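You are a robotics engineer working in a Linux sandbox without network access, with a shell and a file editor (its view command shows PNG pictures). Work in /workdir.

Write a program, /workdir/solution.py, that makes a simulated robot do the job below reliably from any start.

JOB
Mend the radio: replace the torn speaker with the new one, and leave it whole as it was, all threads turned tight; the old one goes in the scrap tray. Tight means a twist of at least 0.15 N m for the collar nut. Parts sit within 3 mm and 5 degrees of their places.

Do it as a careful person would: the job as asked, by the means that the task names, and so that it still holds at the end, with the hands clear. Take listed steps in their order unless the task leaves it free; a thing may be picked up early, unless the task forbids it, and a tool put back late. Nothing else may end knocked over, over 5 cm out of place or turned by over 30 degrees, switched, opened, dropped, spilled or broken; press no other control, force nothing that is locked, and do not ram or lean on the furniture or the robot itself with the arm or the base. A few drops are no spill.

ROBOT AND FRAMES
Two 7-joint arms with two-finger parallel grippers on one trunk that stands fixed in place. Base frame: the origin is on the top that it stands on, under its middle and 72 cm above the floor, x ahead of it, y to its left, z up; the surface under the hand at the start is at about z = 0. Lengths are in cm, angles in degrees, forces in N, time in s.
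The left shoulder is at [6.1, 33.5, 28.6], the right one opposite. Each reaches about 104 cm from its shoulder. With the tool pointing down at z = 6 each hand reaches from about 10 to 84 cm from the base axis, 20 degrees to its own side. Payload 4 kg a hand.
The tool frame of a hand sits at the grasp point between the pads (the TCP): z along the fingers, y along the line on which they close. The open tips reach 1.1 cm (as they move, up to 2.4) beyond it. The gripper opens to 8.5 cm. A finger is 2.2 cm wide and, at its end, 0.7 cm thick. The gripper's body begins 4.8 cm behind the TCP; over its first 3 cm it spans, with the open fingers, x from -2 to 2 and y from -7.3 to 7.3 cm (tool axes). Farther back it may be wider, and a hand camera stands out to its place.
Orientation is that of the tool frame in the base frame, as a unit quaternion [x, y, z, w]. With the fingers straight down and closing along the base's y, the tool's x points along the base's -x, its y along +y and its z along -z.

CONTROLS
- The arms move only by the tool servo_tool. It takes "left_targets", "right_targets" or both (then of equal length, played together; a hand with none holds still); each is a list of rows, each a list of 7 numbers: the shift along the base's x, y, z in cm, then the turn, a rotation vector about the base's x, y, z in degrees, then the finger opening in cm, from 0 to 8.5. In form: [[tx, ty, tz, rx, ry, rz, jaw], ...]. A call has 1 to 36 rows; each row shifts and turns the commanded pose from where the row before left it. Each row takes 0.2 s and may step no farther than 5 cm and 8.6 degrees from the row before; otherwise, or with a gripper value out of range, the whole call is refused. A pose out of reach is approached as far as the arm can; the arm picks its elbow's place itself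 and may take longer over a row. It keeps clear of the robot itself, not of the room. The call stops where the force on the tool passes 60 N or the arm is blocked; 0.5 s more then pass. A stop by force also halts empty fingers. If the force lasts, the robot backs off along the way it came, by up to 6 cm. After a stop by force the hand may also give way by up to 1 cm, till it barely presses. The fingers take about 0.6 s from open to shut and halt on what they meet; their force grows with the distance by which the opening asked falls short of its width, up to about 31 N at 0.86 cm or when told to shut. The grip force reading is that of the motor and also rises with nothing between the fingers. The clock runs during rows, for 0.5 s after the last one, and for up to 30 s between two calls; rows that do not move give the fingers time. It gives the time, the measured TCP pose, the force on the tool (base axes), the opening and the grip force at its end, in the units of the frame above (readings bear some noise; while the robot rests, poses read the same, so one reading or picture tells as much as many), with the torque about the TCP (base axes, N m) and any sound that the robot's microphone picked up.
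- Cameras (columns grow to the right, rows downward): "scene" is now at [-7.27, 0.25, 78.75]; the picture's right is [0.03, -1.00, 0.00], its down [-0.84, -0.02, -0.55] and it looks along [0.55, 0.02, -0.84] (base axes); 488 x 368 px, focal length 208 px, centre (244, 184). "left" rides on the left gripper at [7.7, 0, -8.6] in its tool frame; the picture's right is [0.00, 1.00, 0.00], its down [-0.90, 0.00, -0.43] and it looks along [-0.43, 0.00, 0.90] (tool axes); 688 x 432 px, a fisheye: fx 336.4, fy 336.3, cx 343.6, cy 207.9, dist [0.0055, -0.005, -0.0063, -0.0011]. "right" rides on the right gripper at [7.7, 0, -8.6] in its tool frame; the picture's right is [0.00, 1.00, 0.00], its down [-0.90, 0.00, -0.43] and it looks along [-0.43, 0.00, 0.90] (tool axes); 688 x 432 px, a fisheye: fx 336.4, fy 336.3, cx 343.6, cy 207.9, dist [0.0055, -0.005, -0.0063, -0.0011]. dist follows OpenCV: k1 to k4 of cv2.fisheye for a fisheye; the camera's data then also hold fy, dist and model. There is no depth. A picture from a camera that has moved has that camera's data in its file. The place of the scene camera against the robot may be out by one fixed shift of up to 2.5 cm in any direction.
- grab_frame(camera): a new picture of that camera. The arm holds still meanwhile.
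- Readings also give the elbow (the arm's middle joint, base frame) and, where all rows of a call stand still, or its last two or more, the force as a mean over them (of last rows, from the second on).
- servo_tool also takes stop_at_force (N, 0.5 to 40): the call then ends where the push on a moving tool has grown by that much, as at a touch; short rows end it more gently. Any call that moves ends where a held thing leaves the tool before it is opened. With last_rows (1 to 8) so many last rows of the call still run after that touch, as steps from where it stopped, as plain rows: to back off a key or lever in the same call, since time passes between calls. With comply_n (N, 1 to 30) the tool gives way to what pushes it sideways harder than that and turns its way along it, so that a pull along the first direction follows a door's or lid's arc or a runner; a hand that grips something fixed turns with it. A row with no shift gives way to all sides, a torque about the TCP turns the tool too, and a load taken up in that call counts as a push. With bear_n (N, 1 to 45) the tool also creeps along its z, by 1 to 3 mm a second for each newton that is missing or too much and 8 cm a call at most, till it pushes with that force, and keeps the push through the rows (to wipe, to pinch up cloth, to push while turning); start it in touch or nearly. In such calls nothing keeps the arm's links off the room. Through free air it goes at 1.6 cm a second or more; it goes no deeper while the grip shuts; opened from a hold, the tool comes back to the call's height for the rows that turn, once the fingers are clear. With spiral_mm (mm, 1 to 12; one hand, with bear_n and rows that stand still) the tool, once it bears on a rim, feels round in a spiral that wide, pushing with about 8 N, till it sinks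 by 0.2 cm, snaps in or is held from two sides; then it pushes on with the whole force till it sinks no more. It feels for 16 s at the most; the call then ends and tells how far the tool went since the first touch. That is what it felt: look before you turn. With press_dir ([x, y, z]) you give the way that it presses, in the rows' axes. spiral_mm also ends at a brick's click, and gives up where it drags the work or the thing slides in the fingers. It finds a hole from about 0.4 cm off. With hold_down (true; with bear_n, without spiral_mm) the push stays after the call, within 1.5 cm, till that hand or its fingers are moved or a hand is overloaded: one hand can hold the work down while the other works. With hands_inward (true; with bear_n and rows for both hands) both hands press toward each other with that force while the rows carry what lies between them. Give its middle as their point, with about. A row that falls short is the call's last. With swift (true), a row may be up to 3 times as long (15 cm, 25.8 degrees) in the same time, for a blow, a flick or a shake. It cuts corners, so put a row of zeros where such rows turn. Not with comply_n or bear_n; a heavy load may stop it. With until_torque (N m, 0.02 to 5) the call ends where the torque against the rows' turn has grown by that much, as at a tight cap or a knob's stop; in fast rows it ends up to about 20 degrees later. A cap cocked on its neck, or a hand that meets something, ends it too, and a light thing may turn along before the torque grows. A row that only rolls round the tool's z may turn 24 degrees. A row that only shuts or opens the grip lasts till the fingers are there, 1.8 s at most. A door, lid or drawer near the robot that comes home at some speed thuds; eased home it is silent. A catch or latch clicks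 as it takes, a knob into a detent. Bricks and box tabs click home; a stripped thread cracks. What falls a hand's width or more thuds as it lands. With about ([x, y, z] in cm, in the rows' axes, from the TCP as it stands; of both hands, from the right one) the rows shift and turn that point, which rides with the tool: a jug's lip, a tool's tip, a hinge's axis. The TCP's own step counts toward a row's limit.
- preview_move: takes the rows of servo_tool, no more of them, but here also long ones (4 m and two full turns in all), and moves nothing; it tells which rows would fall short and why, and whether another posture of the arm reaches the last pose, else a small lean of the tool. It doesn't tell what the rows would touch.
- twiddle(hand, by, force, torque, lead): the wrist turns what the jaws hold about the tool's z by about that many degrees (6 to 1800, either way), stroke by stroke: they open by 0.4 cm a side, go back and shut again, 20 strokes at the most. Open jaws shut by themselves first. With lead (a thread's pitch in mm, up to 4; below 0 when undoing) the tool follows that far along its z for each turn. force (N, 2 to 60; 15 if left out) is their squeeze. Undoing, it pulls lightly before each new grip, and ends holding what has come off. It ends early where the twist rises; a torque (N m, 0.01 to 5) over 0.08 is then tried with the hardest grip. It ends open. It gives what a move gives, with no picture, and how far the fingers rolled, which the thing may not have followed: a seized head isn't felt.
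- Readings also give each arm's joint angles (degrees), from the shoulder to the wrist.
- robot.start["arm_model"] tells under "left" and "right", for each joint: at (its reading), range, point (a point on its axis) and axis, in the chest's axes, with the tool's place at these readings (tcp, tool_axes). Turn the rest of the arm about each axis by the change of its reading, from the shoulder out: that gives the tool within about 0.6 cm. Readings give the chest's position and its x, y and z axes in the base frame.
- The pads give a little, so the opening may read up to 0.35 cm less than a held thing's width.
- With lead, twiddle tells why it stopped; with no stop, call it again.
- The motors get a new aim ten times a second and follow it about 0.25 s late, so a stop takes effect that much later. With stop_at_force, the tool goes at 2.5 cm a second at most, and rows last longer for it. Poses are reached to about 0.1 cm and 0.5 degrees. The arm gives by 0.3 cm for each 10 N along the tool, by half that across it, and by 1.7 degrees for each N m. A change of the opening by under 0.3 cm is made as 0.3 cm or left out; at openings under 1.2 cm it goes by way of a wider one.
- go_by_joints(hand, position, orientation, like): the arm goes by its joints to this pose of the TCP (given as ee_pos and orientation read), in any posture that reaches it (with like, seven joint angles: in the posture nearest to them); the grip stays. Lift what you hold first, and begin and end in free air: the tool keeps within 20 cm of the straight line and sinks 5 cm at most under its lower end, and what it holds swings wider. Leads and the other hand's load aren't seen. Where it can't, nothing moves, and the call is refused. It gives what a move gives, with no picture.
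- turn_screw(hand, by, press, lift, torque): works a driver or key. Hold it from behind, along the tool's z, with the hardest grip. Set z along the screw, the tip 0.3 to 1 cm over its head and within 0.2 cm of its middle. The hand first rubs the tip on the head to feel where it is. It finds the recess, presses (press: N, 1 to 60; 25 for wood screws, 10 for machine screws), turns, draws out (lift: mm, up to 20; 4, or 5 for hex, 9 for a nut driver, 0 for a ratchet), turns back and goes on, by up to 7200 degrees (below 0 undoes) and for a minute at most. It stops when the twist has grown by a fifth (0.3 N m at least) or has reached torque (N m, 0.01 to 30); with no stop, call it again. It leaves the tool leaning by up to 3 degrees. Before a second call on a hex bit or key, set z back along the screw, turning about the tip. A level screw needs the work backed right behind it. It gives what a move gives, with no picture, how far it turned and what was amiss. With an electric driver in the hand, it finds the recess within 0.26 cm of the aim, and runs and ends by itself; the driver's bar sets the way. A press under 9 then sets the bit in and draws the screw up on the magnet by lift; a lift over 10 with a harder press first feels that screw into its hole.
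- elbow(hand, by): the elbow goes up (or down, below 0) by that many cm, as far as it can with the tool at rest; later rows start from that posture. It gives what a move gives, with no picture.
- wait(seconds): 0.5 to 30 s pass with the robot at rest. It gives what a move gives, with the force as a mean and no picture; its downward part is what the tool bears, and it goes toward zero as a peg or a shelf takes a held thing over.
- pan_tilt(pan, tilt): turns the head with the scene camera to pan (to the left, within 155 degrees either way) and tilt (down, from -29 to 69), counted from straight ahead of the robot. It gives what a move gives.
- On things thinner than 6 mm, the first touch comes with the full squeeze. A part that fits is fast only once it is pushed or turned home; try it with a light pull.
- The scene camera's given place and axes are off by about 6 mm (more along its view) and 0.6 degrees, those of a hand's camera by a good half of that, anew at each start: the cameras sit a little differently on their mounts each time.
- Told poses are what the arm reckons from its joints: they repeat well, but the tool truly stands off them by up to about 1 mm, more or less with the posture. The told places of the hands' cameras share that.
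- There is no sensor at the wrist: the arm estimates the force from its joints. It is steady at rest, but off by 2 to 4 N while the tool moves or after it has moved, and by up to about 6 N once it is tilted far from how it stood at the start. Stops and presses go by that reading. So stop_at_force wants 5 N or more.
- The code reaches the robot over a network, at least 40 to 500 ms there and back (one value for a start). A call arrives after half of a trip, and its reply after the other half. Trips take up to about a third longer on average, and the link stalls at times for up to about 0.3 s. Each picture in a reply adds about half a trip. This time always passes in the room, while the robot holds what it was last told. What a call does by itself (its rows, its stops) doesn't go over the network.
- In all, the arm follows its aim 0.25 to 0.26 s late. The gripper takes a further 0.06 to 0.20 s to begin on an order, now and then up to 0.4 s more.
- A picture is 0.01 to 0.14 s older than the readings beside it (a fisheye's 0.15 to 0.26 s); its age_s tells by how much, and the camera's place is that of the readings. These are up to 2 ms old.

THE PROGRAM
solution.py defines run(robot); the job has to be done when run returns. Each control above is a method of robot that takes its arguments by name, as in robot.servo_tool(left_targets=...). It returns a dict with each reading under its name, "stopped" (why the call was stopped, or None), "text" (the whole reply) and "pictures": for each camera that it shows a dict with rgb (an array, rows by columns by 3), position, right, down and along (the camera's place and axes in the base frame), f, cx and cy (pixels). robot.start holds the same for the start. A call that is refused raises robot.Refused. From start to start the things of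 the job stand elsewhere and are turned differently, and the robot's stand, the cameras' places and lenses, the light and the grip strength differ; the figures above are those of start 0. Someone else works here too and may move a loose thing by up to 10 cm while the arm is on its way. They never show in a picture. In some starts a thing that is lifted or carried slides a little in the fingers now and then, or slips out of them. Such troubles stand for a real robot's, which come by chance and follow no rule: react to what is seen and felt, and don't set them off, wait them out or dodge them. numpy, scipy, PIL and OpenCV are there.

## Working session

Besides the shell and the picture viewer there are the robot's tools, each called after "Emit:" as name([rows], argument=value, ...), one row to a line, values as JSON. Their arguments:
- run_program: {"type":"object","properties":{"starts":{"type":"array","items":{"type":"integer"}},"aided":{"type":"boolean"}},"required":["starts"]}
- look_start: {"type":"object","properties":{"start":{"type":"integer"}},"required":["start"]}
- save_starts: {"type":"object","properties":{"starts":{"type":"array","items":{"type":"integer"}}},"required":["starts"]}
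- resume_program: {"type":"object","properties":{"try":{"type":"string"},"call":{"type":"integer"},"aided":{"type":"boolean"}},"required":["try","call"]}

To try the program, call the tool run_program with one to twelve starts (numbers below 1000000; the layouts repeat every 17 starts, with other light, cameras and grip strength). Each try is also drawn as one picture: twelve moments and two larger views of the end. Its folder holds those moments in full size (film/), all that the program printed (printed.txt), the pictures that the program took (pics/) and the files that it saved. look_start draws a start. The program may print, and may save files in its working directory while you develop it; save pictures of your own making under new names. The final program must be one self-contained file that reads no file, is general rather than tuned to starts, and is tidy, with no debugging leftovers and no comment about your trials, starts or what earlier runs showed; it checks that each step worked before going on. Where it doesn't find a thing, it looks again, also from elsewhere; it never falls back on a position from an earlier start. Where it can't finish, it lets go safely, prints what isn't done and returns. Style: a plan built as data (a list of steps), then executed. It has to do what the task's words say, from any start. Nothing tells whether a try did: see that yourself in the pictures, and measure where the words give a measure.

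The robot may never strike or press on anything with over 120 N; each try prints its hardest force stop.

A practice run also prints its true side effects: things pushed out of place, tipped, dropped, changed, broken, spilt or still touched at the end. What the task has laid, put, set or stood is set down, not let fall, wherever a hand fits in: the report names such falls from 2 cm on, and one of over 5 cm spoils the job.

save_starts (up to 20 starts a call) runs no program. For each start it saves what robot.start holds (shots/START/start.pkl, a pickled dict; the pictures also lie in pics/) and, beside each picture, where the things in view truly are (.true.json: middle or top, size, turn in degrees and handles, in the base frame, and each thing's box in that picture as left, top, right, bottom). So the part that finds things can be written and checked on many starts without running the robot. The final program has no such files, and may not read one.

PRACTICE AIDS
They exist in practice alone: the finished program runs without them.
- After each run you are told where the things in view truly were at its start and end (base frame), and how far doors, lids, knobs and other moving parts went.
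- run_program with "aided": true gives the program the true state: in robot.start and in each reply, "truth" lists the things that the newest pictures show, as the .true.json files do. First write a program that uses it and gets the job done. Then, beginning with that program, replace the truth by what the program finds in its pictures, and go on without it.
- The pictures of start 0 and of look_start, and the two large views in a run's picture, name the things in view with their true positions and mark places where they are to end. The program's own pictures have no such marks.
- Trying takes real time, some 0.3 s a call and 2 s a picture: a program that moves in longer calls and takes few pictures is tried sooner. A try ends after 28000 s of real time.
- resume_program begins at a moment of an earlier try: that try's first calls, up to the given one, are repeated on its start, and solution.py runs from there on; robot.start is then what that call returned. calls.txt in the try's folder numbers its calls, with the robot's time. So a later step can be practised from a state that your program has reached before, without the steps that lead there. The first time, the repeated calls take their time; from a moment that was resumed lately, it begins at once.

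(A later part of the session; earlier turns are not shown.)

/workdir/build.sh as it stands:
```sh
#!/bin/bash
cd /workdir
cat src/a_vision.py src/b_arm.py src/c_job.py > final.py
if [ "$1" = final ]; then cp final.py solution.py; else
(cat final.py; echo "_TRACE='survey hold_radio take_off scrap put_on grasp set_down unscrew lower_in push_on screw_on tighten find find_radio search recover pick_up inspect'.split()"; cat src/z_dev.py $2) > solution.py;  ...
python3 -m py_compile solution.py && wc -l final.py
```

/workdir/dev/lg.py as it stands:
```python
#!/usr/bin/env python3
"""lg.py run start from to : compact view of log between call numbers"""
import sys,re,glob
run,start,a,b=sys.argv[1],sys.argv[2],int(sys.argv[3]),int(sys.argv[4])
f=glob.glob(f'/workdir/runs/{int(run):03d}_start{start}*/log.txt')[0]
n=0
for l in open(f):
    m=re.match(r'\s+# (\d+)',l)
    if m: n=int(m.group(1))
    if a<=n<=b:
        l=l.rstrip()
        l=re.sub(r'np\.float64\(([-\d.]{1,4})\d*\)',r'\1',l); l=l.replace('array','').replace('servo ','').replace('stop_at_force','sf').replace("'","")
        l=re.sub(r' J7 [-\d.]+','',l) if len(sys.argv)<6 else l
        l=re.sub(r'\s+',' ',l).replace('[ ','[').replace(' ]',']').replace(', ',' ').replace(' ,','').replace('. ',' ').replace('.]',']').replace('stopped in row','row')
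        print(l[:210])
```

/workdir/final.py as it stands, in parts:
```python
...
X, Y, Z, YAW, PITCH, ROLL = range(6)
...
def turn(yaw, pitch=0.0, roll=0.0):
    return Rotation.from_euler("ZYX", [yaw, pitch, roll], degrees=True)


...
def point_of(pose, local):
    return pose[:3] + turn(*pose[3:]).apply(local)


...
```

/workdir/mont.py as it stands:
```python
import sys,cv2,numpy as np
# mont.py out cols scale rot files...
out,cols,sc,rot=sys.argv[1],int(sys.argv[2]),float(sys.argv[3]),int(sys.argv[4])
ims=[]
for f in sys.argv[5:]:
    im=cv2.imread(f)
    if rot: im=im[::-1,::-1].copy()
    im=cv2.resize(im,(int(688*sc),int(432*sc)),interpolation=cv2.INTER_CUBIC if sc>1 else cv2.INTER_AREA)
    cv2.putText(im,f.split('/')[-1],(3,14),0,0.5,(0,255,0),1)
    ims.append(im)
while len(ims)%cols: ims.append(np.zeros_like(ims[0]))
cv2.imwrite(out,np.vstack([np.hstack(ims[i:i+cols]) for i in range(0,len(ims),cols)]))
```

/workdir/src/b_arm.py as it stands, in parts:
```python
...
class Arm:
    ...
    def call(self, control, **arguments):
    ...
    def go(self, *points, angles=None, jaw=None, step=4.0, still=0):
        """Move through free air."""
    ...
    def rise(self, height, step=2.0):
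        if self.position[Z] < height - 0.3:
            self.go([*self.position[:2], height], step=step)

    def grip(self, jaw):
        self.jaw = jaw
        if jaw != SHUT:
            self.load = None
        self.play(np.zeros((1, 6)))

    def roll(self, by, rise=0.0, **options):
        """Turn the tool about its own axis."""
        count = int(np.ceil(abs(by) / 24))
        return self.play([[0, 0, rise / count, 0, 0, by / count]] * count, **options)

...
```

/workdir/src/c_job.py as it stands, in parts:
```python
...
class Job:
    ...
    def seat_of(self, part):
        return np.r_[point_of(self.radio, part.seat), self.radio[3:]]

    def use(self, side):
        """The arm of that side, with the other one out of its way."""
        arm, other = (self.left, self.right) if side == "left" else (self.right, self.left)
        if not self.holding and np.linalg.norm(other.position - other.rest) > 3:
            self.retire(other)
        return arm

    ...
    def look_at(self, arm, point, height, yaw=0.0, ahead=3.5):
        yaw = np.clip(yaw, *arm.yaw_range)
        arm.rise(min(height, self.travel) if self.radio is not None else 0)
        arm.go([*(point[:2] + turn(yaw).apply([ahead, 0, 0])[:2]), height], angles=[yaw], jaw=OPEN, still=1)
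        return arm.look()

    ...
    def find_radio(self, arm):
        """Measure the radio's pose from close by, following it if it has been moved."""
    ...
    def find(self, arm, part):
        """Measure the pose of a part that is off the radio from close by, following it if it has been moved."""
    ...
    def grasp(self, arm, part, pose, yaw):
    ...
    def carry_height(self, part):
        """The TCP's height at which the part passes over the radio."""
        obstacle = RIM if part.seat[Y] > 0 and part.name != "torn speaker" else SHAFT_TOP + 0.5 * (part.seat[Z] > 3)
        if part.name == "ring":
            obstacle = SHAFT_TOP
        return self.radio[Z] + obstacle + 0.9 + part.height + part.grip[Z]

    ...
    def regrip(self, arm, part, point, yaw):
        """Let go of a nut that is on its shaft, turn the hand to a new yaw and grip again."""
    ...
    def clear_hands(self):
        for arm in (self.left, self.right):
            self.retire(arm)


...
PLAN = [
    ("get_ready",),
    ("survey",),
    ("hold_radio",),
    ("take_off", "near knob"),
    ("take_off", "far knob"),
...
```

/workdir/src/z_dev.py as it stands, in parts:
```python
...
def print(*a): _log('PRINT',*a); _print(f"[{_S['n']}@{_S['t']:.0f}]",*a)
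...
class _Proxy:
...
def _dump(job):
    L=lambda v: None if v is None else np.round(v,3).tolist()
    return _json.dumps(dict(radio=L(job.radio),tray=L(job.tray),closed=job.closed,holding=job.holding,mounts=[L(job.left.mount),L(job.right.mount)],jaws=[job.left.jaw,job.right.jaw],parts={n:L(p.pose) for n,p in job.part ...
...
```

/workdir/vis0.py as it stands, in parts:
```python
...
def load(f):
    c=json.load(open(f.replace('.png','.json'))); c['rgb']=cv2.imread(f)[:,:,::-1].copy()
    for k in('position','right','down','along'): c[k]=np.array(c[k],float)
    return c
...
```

```bash
cd /workdir; for s in 4 6 8 9 10 11 12 13 14 15 16; do echo -n "== $s: "; grep -E "twidd" runs/019_start$s/log.txt | sed -E 's/^ *# ([0-9]+) ([0-9]+).*-> \[[^]]*\] \[ *([-0-9.]+).*J7 [-0-9.]+ *(.{0,30}).*/#\1@\2 y\3 \4;/' | tr '\n' ' '; echo; done; echo; dev/lg.py 19 11 286 304; dev/lg.py 19 11 336 346;  dev/lg.py 19 11 352 366; dev/lg.py 19 11 398 408
```

```text
== 4: #372@826 y0.5 STOP the twist at the wrist ro; #434@990 y1. STOP the twist at the wrist ro; 
== 6: #352@686 y2.5 STOP the twist at the wrist ro; #414@833 y1.7 STOP the twist at the wrist ro; 
== 8: #351@677 y3.1 STOP the twist at the wrist ro; #415@817 y4.6 STOP the twist at the wrist ro; 
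== 9: #360@658 y1.1 STOP the twist at the wrist ro; #420@791 y5.3 STOP the twist at the wrist ro; 
== 10: #353@714 y2.1 STOP the twist at the wrist ro; #416@865 y2.1 STOP the twist at the wrist ro; 
== 11: #353@643 y-11.6 STOP the twist at the wrist ro; #414@782 y43.1 STOP the twist at the wrist ro; 
== 12: #370@681 y46.9 STOP the twist at the wrist ro; #433@823 y0.7 STOP the twist at the wrist ro; 
== 13: #361@663 y1.3 STOP the twist at the wrist ro; #423@805 y0.7 STOP the twist at the wrist ro; 
== 14: #357@651 y-62.4 STOP the twist at the wrist ro; #420@794 y3.1 STOP the twist at the wrist ro; 
== 15: #355@651 y5.2 STOP the twist at the wrist ro; #415@785 y0.2 STOP the twist at the wrist ro; 
== 16: #368@821 y1.9 STOP the twist at the wrist ro; #432@984 y2.1 STOP the twist at the wrist ro; 

 # 286 491 r 1 [0 0 0 0] -> [41.91 15.85 8.8] [-0.3 0.1 0.1] F [0.6 -0.7 -0.2] Tz 0.02 gap 3.0 0.0
 # 287 493 r 3 [0 0 4.87 0] -> [41.94 15.77 13.3] [-0.3 0.1 0.1] F [2.9 -0.7 0.2] Tz -0.05 gap 3.0 0.0
> find_radio
 # 288 494 r 1 [0 0 0.37 0] -> [41.9 15.75 13.67] [-0.3 0.1 0.1] F [2.3 0.0 -1.1] Tz 0.02 gap 3.0 0.0
 # 289 495 r 3 [3.53 1.28 2.5 0.08] -> [45.4 17.01 16.21] [-0 0.1 -0.3] F [-0.7 0.0 -1.9] Tz 0.09 gap 8.53 0.1
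 # 290 PIC right
 = fit FRONT (([41.9  17.09 6.17 -0.33 0  0]) 0.84)
> hold_radio
 # 291 498 r 8 [-5.4 -27.01 8.79 0] -> [40.03 -9.96 25.01] [-0 -0.2 0.1] F [-0.9 0.4 -0.6] Tz 0.03 gap 8.53 0.1
> find_radio
 # 292 501 l 9 [5.25 -27.51 -8.89 20.02] -> [45.32 16.55 16.18] [-10 0.2 0.1] F [0.9 0.0 -3.1] Tz -0.05 gap 8.53 0.0
 # 293 PIC left
 = fit FRONT (([41.87 17.07 6.17 -0.09 0  0]) 0.94)
 # 294 505 l 13 [-3.44 6.08 -6.96 -80.11] -> [41.89 22.59 9.26] [-90.1 -40.4 0.2] F [0.1 3.3 0.8] Tz 0.02 gap 0.0 35.3
 # 295 506 l 3 [0 0 0 0] {bear_n: 28 press_dir: [0 0 -1] hold_down: True} -> [41.86 22.6 8.67] [-90 -40.6 0] F [-0.6 4.8 26.8] Tz -0.05 gap 0.0 33.9
> put_on near nut
> find_radio
 # 296 508 r 8 [5.34 24.07 -8.82 -0.09] -> [45.36 14.08 16.13] [-0.1 -0.1 0] F [0.8 -1.0 1.0] Tz 0.05 gap 8.53 0.1
 # 297 PIC right
 TRUE new speaker (42.0 21.0 3.6) -99.0 0
 TRUE torn speaker (46.5 -12.9 3.0) -91.0 0
 = fit FRONT (([41.87 17.12 6.17 -0.28 0  0]) 0.80)
> find near nut
 # 298 510 r 6 [-11.45 -11.01 -2.46 0.11] -> [33.98 3.02 13.75] [-0.1 -0.2 0.1] F [0.0 -0.2 -0.9] Tz 0.14 gap 8.53 0.0
 # 299 PIC right
 = detect NUT_TOP [(([30.44 3.09 2.37 -15.14 0  0]) 0.95) (([35.81 -0.95 2.37 -15.14 0  0]) 0.87)]
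 = detect NUT_BODY [(([30.44 3.09 2.37 -15.14 0  0]) 0.62) (([35.81 -0.93 2.37 -15.14 0  0]) 0.5)]
> grasp near nut
 # 300 511 r 2 [-3.54 0.07 -0.08 -15.16] -> [30.39 3.16 13.64] [-15.2 0.1 -0] F [2.3 0.0 0.1] Tz 0.07 gap 3.72 0.0
 # 301 515 r 16 [0.05 -0.07 -7.55 0] {sf: 12} -> [30.39 3.16 6.05] [-15.1 0.3 -0.2] F [1.8 0.1 1.8] Tz 0.11 gap 3.72 0.1
 # 302 516 r 2 [0.05 -0.07 -0.46 -0.22] -> [30.5 3.05 5.69] [-15.5 0.3 -0] F [1.1 1.1 0.4] Tz 0.02 gap 3.72 0.0
 # 303 517 r 2 [-0.06 0.04 -0.1 0.24] -> [30.36 3.18 5.54] [-15.1 -0.3 0.3] F [-0.5 0.5 0.2] Tz 0.1 gap 3.72 0.0
 # 304 518 r 2 [0.08 -0.09 0.05 -0.22] -> [30.5 3.01 5.64] [-15.1 -0.3 0.3] F [0.6 1.2 0.3] Tz 0.12 gap 3.72 0.2
 # 336 590 r 1 [0 0 0 0] -> [39.42 11.51 9.15] [74.7 0.1 -0.7] F [3.7 -1.6 0.1] Tz 0.0 gap 2.52 43.8
 # 337 594 r 10 [0 0 -0.07 -240] -> [39.29 11.33 9.06] [-165.4 0.2 -0.3] F [-0.3 -5.0 2.4] Tz 0.06 gap 2.52 43.8
 # 338 598 r 12 [0 0 0 240.13] -> [39.21 11.61 9.04] [75.1 0.2 -0] F [0.7 0.2 0.9] Tz -0.13 gap 3.51 0.0
 # 339 599 r 1 [0.03 -0.08 -0.02 -0.41] -> [39.21 11.48 9.0] [74.5 0.3 -0.2] F [1.4 0.2 0.8] Tz -0.05 gap 3.51 0.1
 # 340 600 r 1 [0 0 0 0] -> [39.4 11.44 9.05] [74.3 0.2 -0.4] F [4.7 -0.7 0.6] Tz -0.03 gap 2.52 43.6
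 # 341 604 r 10 [0 0 -0.07 -240] -> [39.35 11.36 9.0] [-165.6 0.1 -0.5] F [0.2 -3.9 2.6] Tz 0.09 gap 2.52 44.0
 # 342 608 r 12 [0 0 0 240.36] -> [39.29 11.52 8.93] [75.1 0.1 -0.3] F [0.8 -0.6 0.9] Tz 0.02 gap 3.51 0.1
 # 343 609 r 1 [-0.05 0.01 0.02 -0.41] -> [39.15 11.51 8.93] [74.3 -0.4 -0.3] F [0.6 -1.0 1.7] Tz -0.08 gap 3.51 0.0
 # 344 610 r 1 [0 0 0 0] -> [39.4 11.42 9.01] [74.3 -0.3 0] F [3.9 -1.2 1.5] Tz -0.08 gap 2.52 43.8
 # 345 614 r 10 [0 0 -0.07 -240] -> [39.34 11.35 8.94] [-165.6 -0.1 -0.1] F [1.8 -3.5 0.6] Tz -0.06 gap 2.52 43.8
 # 346 619 r 12 [0 0 0 240.36] -> [39.24 11.49 8.87] [74.9 -0.1 0.2] F [0.0 -0.1 0.3] Tz 0.06 gap 3.51 0.1
 # 352 629 r 1 [0 0 0 0] -> [39.39 11.46 8.82] [74.5 -0.2 -0.1] F [3.4 0.2 1.1] Tz 0.04 gap 2.52 43.6
 # 353 643 r twidd 0 {hand: right by: 240 force: 20 torque: 0.27 lead: 1.0} -> [39.37 11.38 8.83] [-11.6 -0.1 0] F [-0.2 -0.3 1.0] Tz 0.1 gap 3.79 0.1 STOP the twist at the wrist rose to the torque asked for
 # 354 644 r 1 [0 0 0 0] -> [39.37 11.38 8.83] [-11.6 -0.1 0] F [-0.2 -0.4 1.1] Tz 0.1 gap 3.79 0.1
 # 355 645 r 3 [0 0 4.84 0] -> [39.37 11.35 13.68] [-11.6 -0.1 0.1] F [0.4 -0.4 0.1] Tz 0.11 gap 3.79 0.1
> find_radio
 # 356 646 r 3 [5.99 2.75 2.49 11.31] -> [45.32 14.16 16.14] [-0.1 0.2 -0] F [-0.2 -0.3 -0.4] Tz 0.07 gap 8.53 0.0
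 # 357 PIC right
 TRUE new speaker (42.1 20.9 3.6) -99.0 0
 TRUE radio front (42.0 17.0 6.5) -91.0 0
 TRUE collar nut (39.4 11.4 6.8) 33.0 0
 TRUE radio case (42.4 16.9 5.1) -91.0 0
 = fit FRONT (([41.97 17.01 6.17 -0.96 0  0]) 0.78)
> put_on far nut
> find_radio
 # 358 647 r 2 [0.1 -0.21 0.03 -0.84] -> [45.46 13.94 16.16] [-0.9 -0.3 0] F [0.9 -1.1 -0.6] Tz 0.01 gap 8.53 0.1
 # 359 PIC right
 = fit FRONT (([41.96 17.07 6.17 -0.89 0  0]) 0.81)
> find far nut
 # 360 649 r 6 [-6.13 -14.86 -2.49 0.92] -> [39.25 -0.91 13.69] [-0.1 0 0.1] F [1.5 -0.1 0.0] Tz 0.13 gap 8.53 0.0
 # 361 PIC right
 TRUE radio front (42.0 16.9 6.5) -91.0 0
 = detect NUT_TOP [(([35.77 -0.93 2.37 -15.23 0  0]) 0.9) (([37.47 8.65 2.37 -15.23 0  0]) 0.27)]
 = detect NUT_BODY [(([35.84 -0.93 2.37 -15.23 0  0]) 0.75) (([37.75 9.36 2.37 -15.23 0  0]) 0.27)]
> grasp far nut
 # 362 651 r 2 [-3.48 -0.02 -0.02 -15.78] -> [35.85 -0.96 13.68] [-16.1 -0.1 0] F [0.7 -2.1 -2.0] Tz 0.09 gap 3.79 0.0
 # 363 655 r 16 [-0.08 0.03 -7.59 0] {sf: 12} -> [35.71 -0.92 6.17] [-16 -0.1 0] F [0.4 0.6 -1.1] Tz 0.05 gap 3.79 0.1
 # 364 656 r 2 [0.06 -0.01 -0.58 0.09] -> [35.79 -0.96 5.61] [-15.6 0.3 -0] F [0.5 -0.1 -0.4] Tz 0.0 gap 3.79 0.0
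 # 365 658 r 4 [-0.02 0.03 -1.79 0] {sf: 9} -> [35.76 -0.91 3.78] [-15.6 0.4 -0.2] F [1.3 0.0 0.6] Tz 0.2 gap 3.79 0.0
 # 366 658 r 1 [0.01 -0.02 0.04 -0.27] -> [35.75 -0.92 3.78] [-16 -0.1 0] F [1.3 -0.3 0.3] Tz 0.11 gap 3.79 0.1
 # 398 732 r 10 [0 0 -0.07 -240] -> [44.44 11.24 9.06] [-166.6 0.2 -0.1] F [-2.8 -4.8 2.4] Tz 0.08 gap 2.56 43.5
 # 399 737 r 12 [0 0 0 240.67] -> [44.53 11.51 9.01] [74.8 0.2 -0] F [0.1 0.8 1.2] Tz 0.07 gap 3.51 0.1
 # 400 737 r 1 [-0.06 -0.08 0.01 -0.69] -> [44.41 11.41 8.98] [73.8 0.2 -0] F [-0.7 -0.4 0.3] Tz 0.08 gap 3.51 0.0
 # 401 739 r 1 [0 0 0 0] -> [44.57 11.34 9.04] [73.7 -0 -0.2] F [2.6 -0.4 0.8] Tz 0.14 gap 2.56 43.4
 # 402 742 r 10 [0 0 -0.07 -240] -> [44.56 11.29 8.98] [-166.6 0.3 0] F [0.0 -3.4 0.9] Tz 0.04 gap 2.52 43.9
 # 403 747 r 12 [0 0 0 240.67] -> [44.41 11.44 8.94] [74.8 -0.2 0.3] F [1.0 -0.8 -0.2] Tz 0.04 gap 3.51 0.0
 # 404 748 r 1 [0.06 -0.01 0.01 -0.69] -> [44.49 11.45 8.9] [73.7 0.3 0.1] F [-0.3 -0.9 0.2] Tz -0.01 gap 3.51 0.1
 # 405 749 r 1 [0 0 0 0] -> [44.57 11.4 8.96] [73.6 0.2 -0.1] F [2.1 -1.7 0.4] Tz 0.13 gap 2.52 43.6
 # 406 753 r 10 [0 0 -0.07 -240] -> [44.51 11.28 8.89] [-166.4 0.2 -0.4] F [-1.9 -4.6 1.5] Tz 0.16 gap 2.52 44.3
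 # 407 758 r 12 [0 0 0 240.55] -> [44.5 11.43 8.83] [74.5 0.2 -0] F [1.0 1.1 -1.0] Tz 0.11 gap 3.51 0.1
 # 408 759 r 1 [-0.03 0 0.06 -0.37] -> [44.44 11.39 8.86] [74.3 0.2 -0] F [1.2 0.8 -2.0] Tz 0.19 gap 3.51 0.1
```

```bash
cd /workdir && dev/lg.py 19 3 224 236 | cut -c1-150; ls runs/019_start3/pics/*.png | sed -n '26,34p' | xargs -n1 basename | tr '\n' ' '; python3 mont.py m1.png 2 1.0 1 $(ls runs/019_start3/pics/*.png | sed -n '29,32p')
```

```text
 # 224 404 r 1 [0.02 0.06 0.02 0.22] -> [42.1 20.79 6.11] [0.6 0 -0.2] F [-0.2 -1.2 1.9] Tz 0.2 gap 6.21 0.1
 # 225 406 r 1 [0 0 0 0] -> [42.1 20.8 6.11] [0.6 0 -0.2] F [-0.3 -1.3 2.0] Tz 0.22 gap 4.99 26.8
 # 226 407 r 5 [0 0 1.2 0] -> [42.11 20.78 7.4] [0.6 0 -0.2] F [-1.3 0.1 0.8] Tz 0.14 gap 4.99 26.7
> set_down torn speaker
 # 227 409 r 7 [0 0 6.39 0] -> [42.08 20.81 12.57] [0.2 -0 0.1] F [0.0 -0.8 1.6] Tz 0.02 gap 2.72 2.4 STOP row 6 (right hand): the held thing left the
PRINT slip at [42.08 20.81 12.57]
 # 228 410 r 1 [0 0 1.12 0] -> [42.02 20.78 13.72] [0.2 0 0] F [-0.2 0.8 2.2] Tz 0.03 gap 0.0 21.9
 # 229 411 r 4 [3.51 -0.58 8.28 -10.23] -> [45.54 20.17 21.96] [-9.9 0.1 0.2] F [-0.4 0.2 1.2] Tz 0.01 gap 8.51 0.1
 # 230 PIC right
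 TRUE torn speaker (39.3 22.6 4.0) 167.0 83
 # 231 413 r 6 [-0.99 -6.83 -4.96 -35.13] -> [44.56 13.34 16.96] [-45.2 0 -0.3] F [0.1 -0.2 1.7] Tz 0.11 gap 8.51 0.0
 # 232 PIC right
 # 233 415 r 6 [-3.03 4.86 0.04 35.18] -> [41.5 18.23 17.08] [-10 0 0] F [0.7 0.6 1.3] Tz 0.06 gap 8.51 0.0
 # 234 PIC right
PRINT scrap torn speaker: the torn speaker slipped out
> scrap torn speaker
> search scrap tray
 # 235 416 r 4 [1.5 -4.23 8.92 9.98] -> [43.05 13.99 25.98] [-0.1 -0.1 0.2] F [0.4 0.1 1.9] Tz 0.02 gap 8.51 0.1
 # 236 PIC right
 = detect TRAY [(([42.21 20.42 3.99 -0.19 0  0]) 0.61) (([36.29 21.16 3.99 90.29 0  0]) 0.0)]
249_right.png 251_right.png 253_right.png 255_right.png 268_right.png 270_right.png 272_right.png 274_right.png 276_right.png 
```

View /workdir/m1.png

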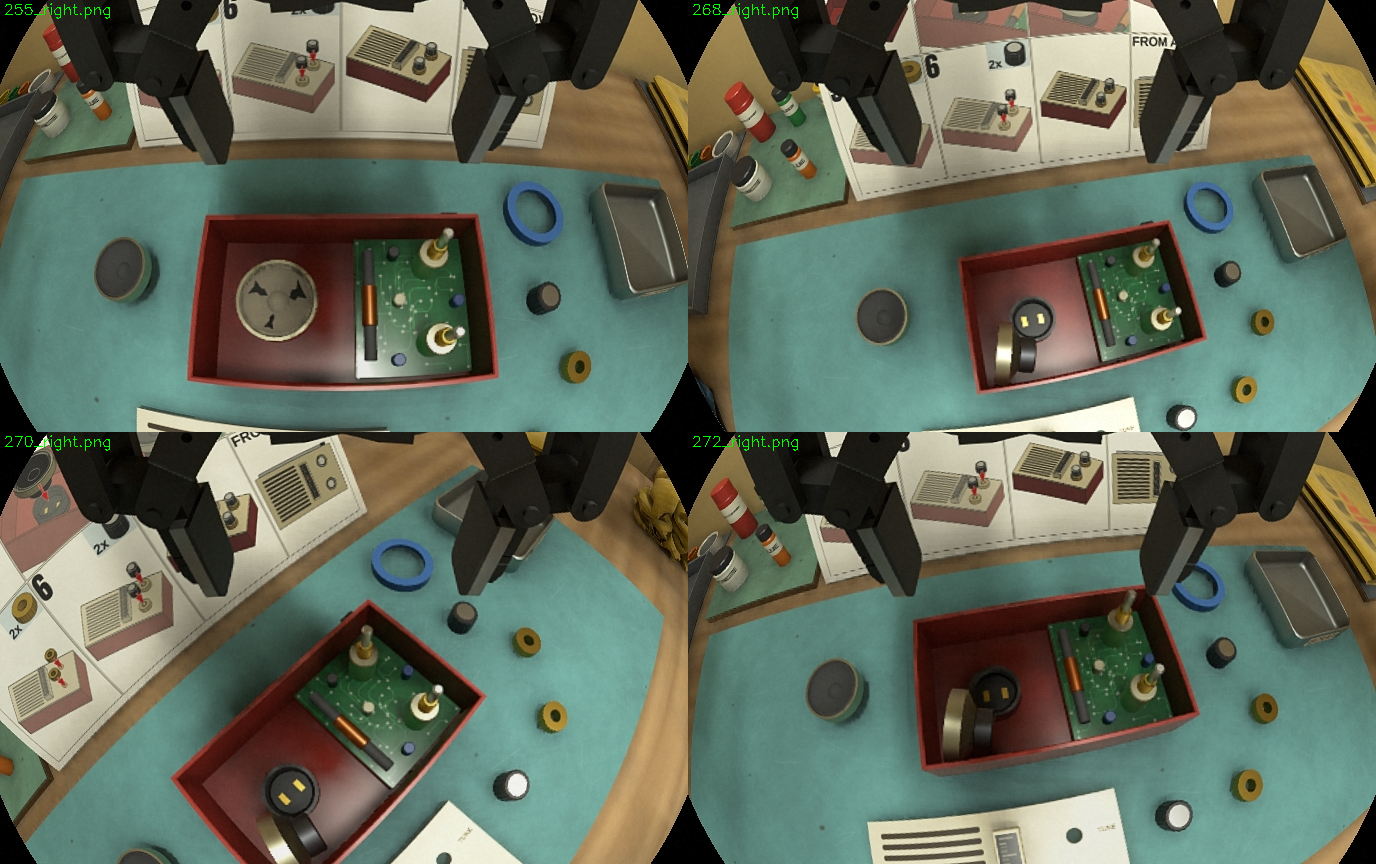

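```bash
cd /workdir && ls runs/019_start3/pics | grep 268; python3 - <<'EOF'
import json,glob
for f in glob.glob('shots/0/pics/*right.true.json')[:1]:
    d=json.load(open(f)); L=d if isinstance(d,list) else list(d.values())[0]
    for t in L:
        if 'speaker' in t['name'] or 'knob' in t['name']: print(t)
import cv2,numpy as np
def crop(f,c,h,k=6):
    im=cv2.imread(f)[::-1,::-1]; x,y=c
    return cv2.resize(im[max(0,y-h):y+h,x-h:x+h].copy(),(400,400),interpolation=cv2.INTER_CUBIC)
T=[crop('runs/019_start3/pics/272_right.png',(285,285),60),crop('runs/019_start3/pics/268_right.png',(330,340),55),crop('runs/017_start5/pics/440_right.png',(512,347),25)]
cv2.imwrite('m1.png',np.hstack(T))
EOF
cat vis0.py | head -30
```

```text
268_right.json
268_right.png
import json,cv2,numpy as np
def load(f):
    c=json.load(open(f.replace('.png','.json'))); c['rgb']=cv2.imread(f)[:,:,::-1].copy()
    for k in('position','right','down','along'): c[k]=np.array(c[k],float)
    return c
def proj(c,P):
    d=np.asarray(P,float)-c['position']
    x,y,z=d@c['right'],d@c['down'],d@c['along']
    if c.get('model')=='fisheye':
        r=np.hypot(x,y)+1e-12; th=np.arctan2(r,z); k=c['dist']; t2=th*th
        s=th*(1+t2*(k[0]+t2*(k[1]+t2*(k[2]+t2*k[3]))))/r
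        return np.stack([c['cx']+c['f']*x*s,c['cy']+c['fy']*y*s],-1)
    return np.stack([c['cx']+c['f']*x/z,c['cy']+c['f']*y/z],-1)
def top(c,x0,x1,y0,y1,z,ppc=40,grid=True):
    xs=x1-(np.arange(int((x1-x0)*ppc))+0.0)/ppc; ys=y1-(np.arange(int((y1-y0)*ppc))+0.0)/ppc
    X,Y=np.meshgrid(xs,ys,indexing='ij'); uv=proj(c,np.stack([X,Y,np.full_like(X,z)],-1)).astype(np.float32)
    im=cv2.remap(c['rgb'],uv[...,0],uv[...,1],cv2.INTER_CUBIC)[:,:,::-1].copy()
    if grid:
        for x in range(int(np.ceil(x0)),int(x1)+1):
            r=int(round((x1-x)*ppc)); cv2.line(im,(0,r),(8,r),(0,255,0),1); cv2.putText(im,str(x),(10,r+4),0,0.35,(0,255,0),1)
            for y in range(int(np.ceil(y0)),int(y1)+1): cv2.circle(im,(int(round((y1-y)*ppc)),r),1,(0,255,0),-1)
        for y in range(int(np.ceil(y0)),int(y1)+1):
            q=int(round((y1-y)*ppc)); cv2.putText(im,str(y),(q-6,12),0,0.35,(0,255,0),1)
    return imTraceback (most recent call last):
  File "<stdin>", line 4, in <module>
TypeError: 'float' object is not iterable
```

View /workdir/m1.png

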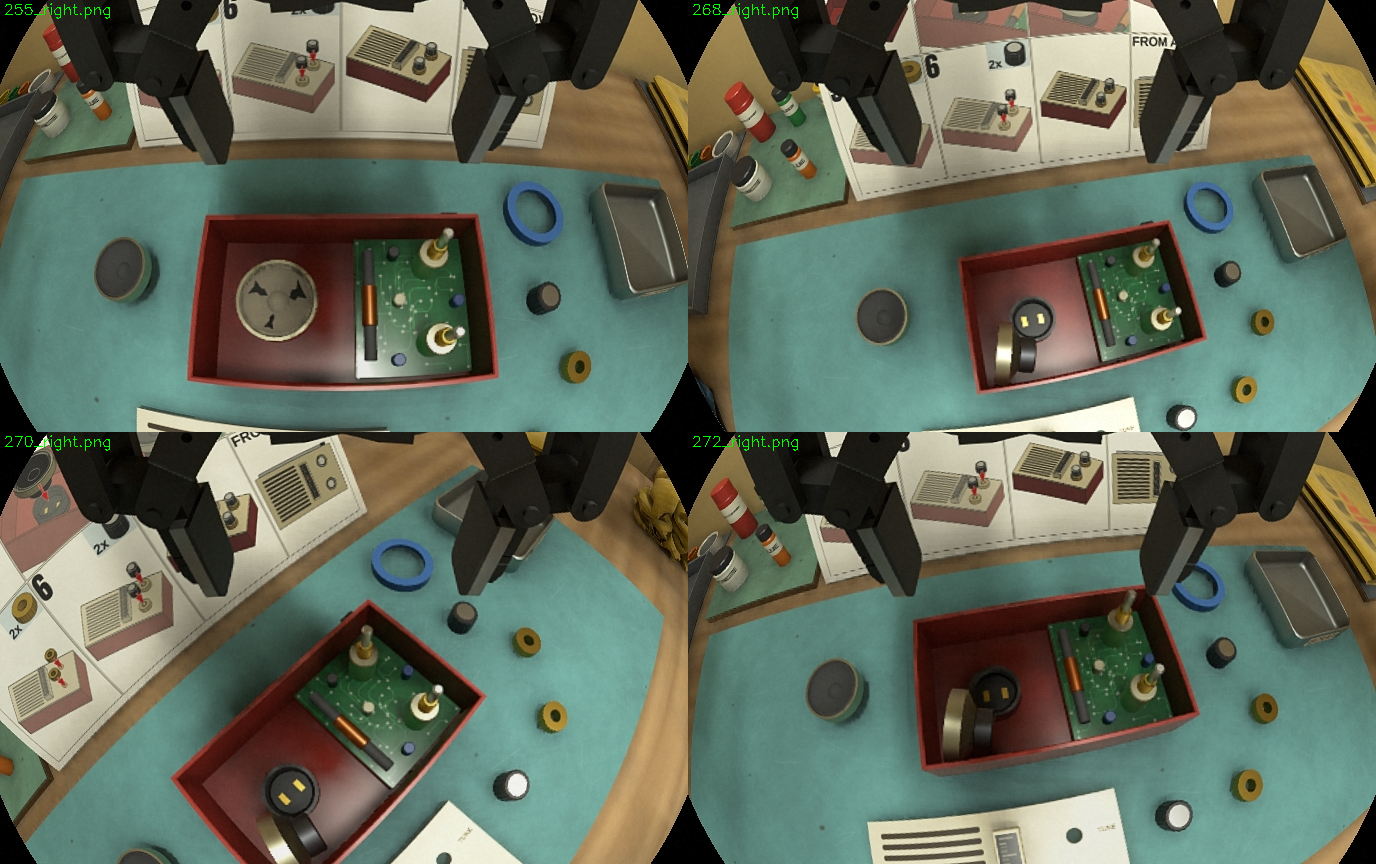

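```bash
cd /workdir && python3 - <<'EOF'
import json,glob
f=glob.glob('shots/0/pics/*right.true.json')[0]
d=json.load(open(f)); print(d.keys())
for k,L in d.items():
    if isinstance(L,list):
        for t in L:
            if isinstance(t,dict) and ('speaker' in t['name'] or 'knob' in t['name']): print(t)
import cv2,numpy as np
def crop(f,c,h,k=6):
    im=cv2.imread(f)[::-1,::-1]; x,y=c
    return cv2.resize(im[max(0,y-h):y+h,x-h:x+h].copy(),(380,380),interpolation=cv2.INTER_CUBIC)
T=[crop('runs/019_start3/pics/272_right.png',(285,285),60),crop('runs/019_start3/pics/268_right.png',(330,340),55),crop('runs/017_start5/pics/440_right.png',(512,347),25)]
cv2.imwrite('m2.png',np.hstack(T))
EOF
```

```text
dict_keys(['time_s', 'things'])
{'name': 'new speaker', 'centre': [40.8, 31.8, 2.7], 'size': [5.0, 5.0, 2.9], 'yaw': -94.0, 'tilt': 0, 'foot_top_z': [1.2, 4.1], 'box': [628, 38, 667, 91]}
{'name': 'radio knob', 'centre': [39.4, 11.4, 8.6], 'size': [2.3, 2.3, 1.9], 'yaw': -90.0, 'tilt': 0, 'foot_top_z': [7.6, 9.5], 'box': [542, -4, 581, 34]}
{'name': 'radio knob', 'centre': [44.6, 11.4, 8.6], 'size': [2.3, 2.3, 1.9], 'yaw': -90.0, 'tilt': 0, 'foot_top_z': [7.6, 9.5], 'box': [542, 51, 576, 82]}
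```

View /workdir/m2.png

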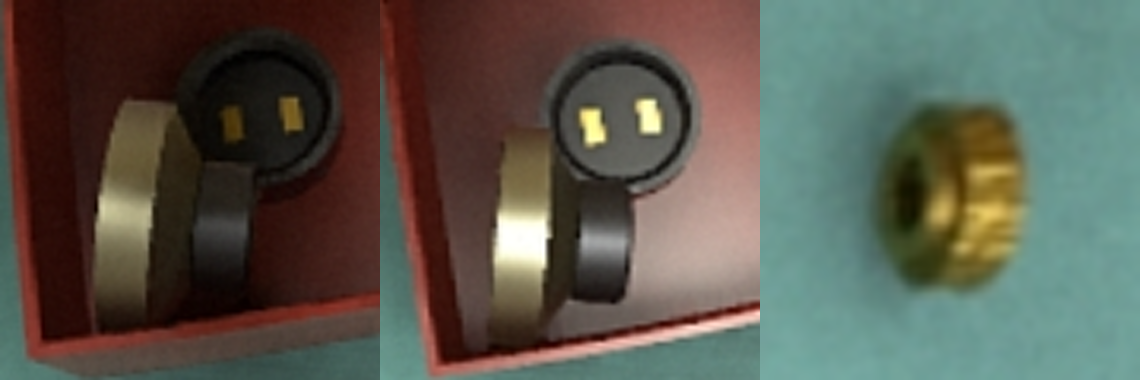

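```bash
cd /workdir && cat > dev/x3.py <<'EOF'

def run(robot):
    r=_Proxy(robot); job=Job(r); arm=job.right
    rng=np.random.default_rng(int(abs(sum(robot.start['right_ee_pos'])*1000+robot.start['pictures']['scene']['rgb'].sum())))
    def do(steps):
        for a,*b in steps:
            for _ in range(3):
                try: getattr(job,a)(*b); break
                except Mishap as e: print(e)
    def truth(n):
        T=r.grab_frame(camera='right')['truth']
        return [t['yaw'] for t in T if t['name']==n and t['centre'][0]<42.9]
    do(PLAN[:5])
    part=job.parts['near nut']; job.find_radio(arm)
    point=point_of(job.seat_of(part),part.grip); out=[]
    for k in range(4):
        job.grasp(arm,part,job.seat_of(part),job.radio[YAW]-45); arm.roll(rng.uniform(40,110)); arm.load=None
        if k%2: job.regrip(arm,part,point,rng.uniform(0,60))
        res=[]
        for j in range(1+k//2):
            st=arm.call('twiddle',hand='right',by=240,force=20,torque=0.27,lead=1); res.append((arm.readings['fingers rolled'],arm.readings['strokes'],'rose' in str(st)))
        arm.jaw=3.8; arm.rise(job.travel); job.look_at(arm,point,16); out.append((res,truth('collar nut'),truth('radio front')))
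    print(out)
    do(PLAN[5:10])
    F=open('drops.txt','w')
    def drop(name,over,seated=False):
        part=job.parts[name]; a=job.use(part.side)
        try:
            if seated: job.find_radio(a); job.grasp(a,part,job.seat_of(part),0)
            else: job.find(a,part); job.grasp(a,part,part.pose,-15 if name!='front' else part.pose[YAW])
            h=job.carry_height(part); p=np.r_[(point_of(job.radio,part.seat) if over is None else np.array(over))[:2]+rng.normal(0,0.8,2),h+(1 if over is None else -1)]
            tilt=rng.choice([0,25,45,55]) if name!='front' else 0
            a.rise(h,step=1.5); a.go([*p[:2],h+1],p,angles=[rng.uniform(-130,-50) if tilt else -15*(name!='front'),tilt if part.side=='right' else -tilt*0.8])
            if name=='front': a.go(a.position+turn(0).apply(part.grip)*[1,1,0])
            a.grip(min(8.5,part.width+3)); a.rise(17); n0=_S['n']; a.go(a.position,angles=[-10])
            files=[]
            for d,z in (((0,0),26),((0,-8),17),((0,8),17),((-6,0),17)):
                job.look_at(a,p+[*d,0],z,-10 if part.side=='left' else 0); files.append(_S['n'])
            T=[t for t in r.grab_frame(camera=a.side)['truth'] if any(w in t['name'] for w in _WATCH)]
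            F.write(_json.dumps(dict(name=name,side=a.side,at=p.tolist(),tilt=int(tilt),calls=files,state=_json.loads(_dump(job)),truth=T))+'\n'); F.flush()
            part.pose=None
        except (Mishap,GiveUp) as e: print(name,e); a.grip(8.5); a.rise(17)
    mode=rng.integers(2)
    drop('torn speaker',None if rng.random()<0.75 else (33,-14),True)
    drop('new speaker',(42,38))
    drop('ring',None if rng.random()<0.4 else (50,0))
    if mode: drop('front',None)
    else: do([('put_on','front')])
    drop('near knob',None); drop('far nut',None); drop('near nut',(29,0)); drop('far knob',(36,-6))
    job.clear_hands()
EOF
./build.sh dev dev/x3.py
```

```text
767 final.py
```

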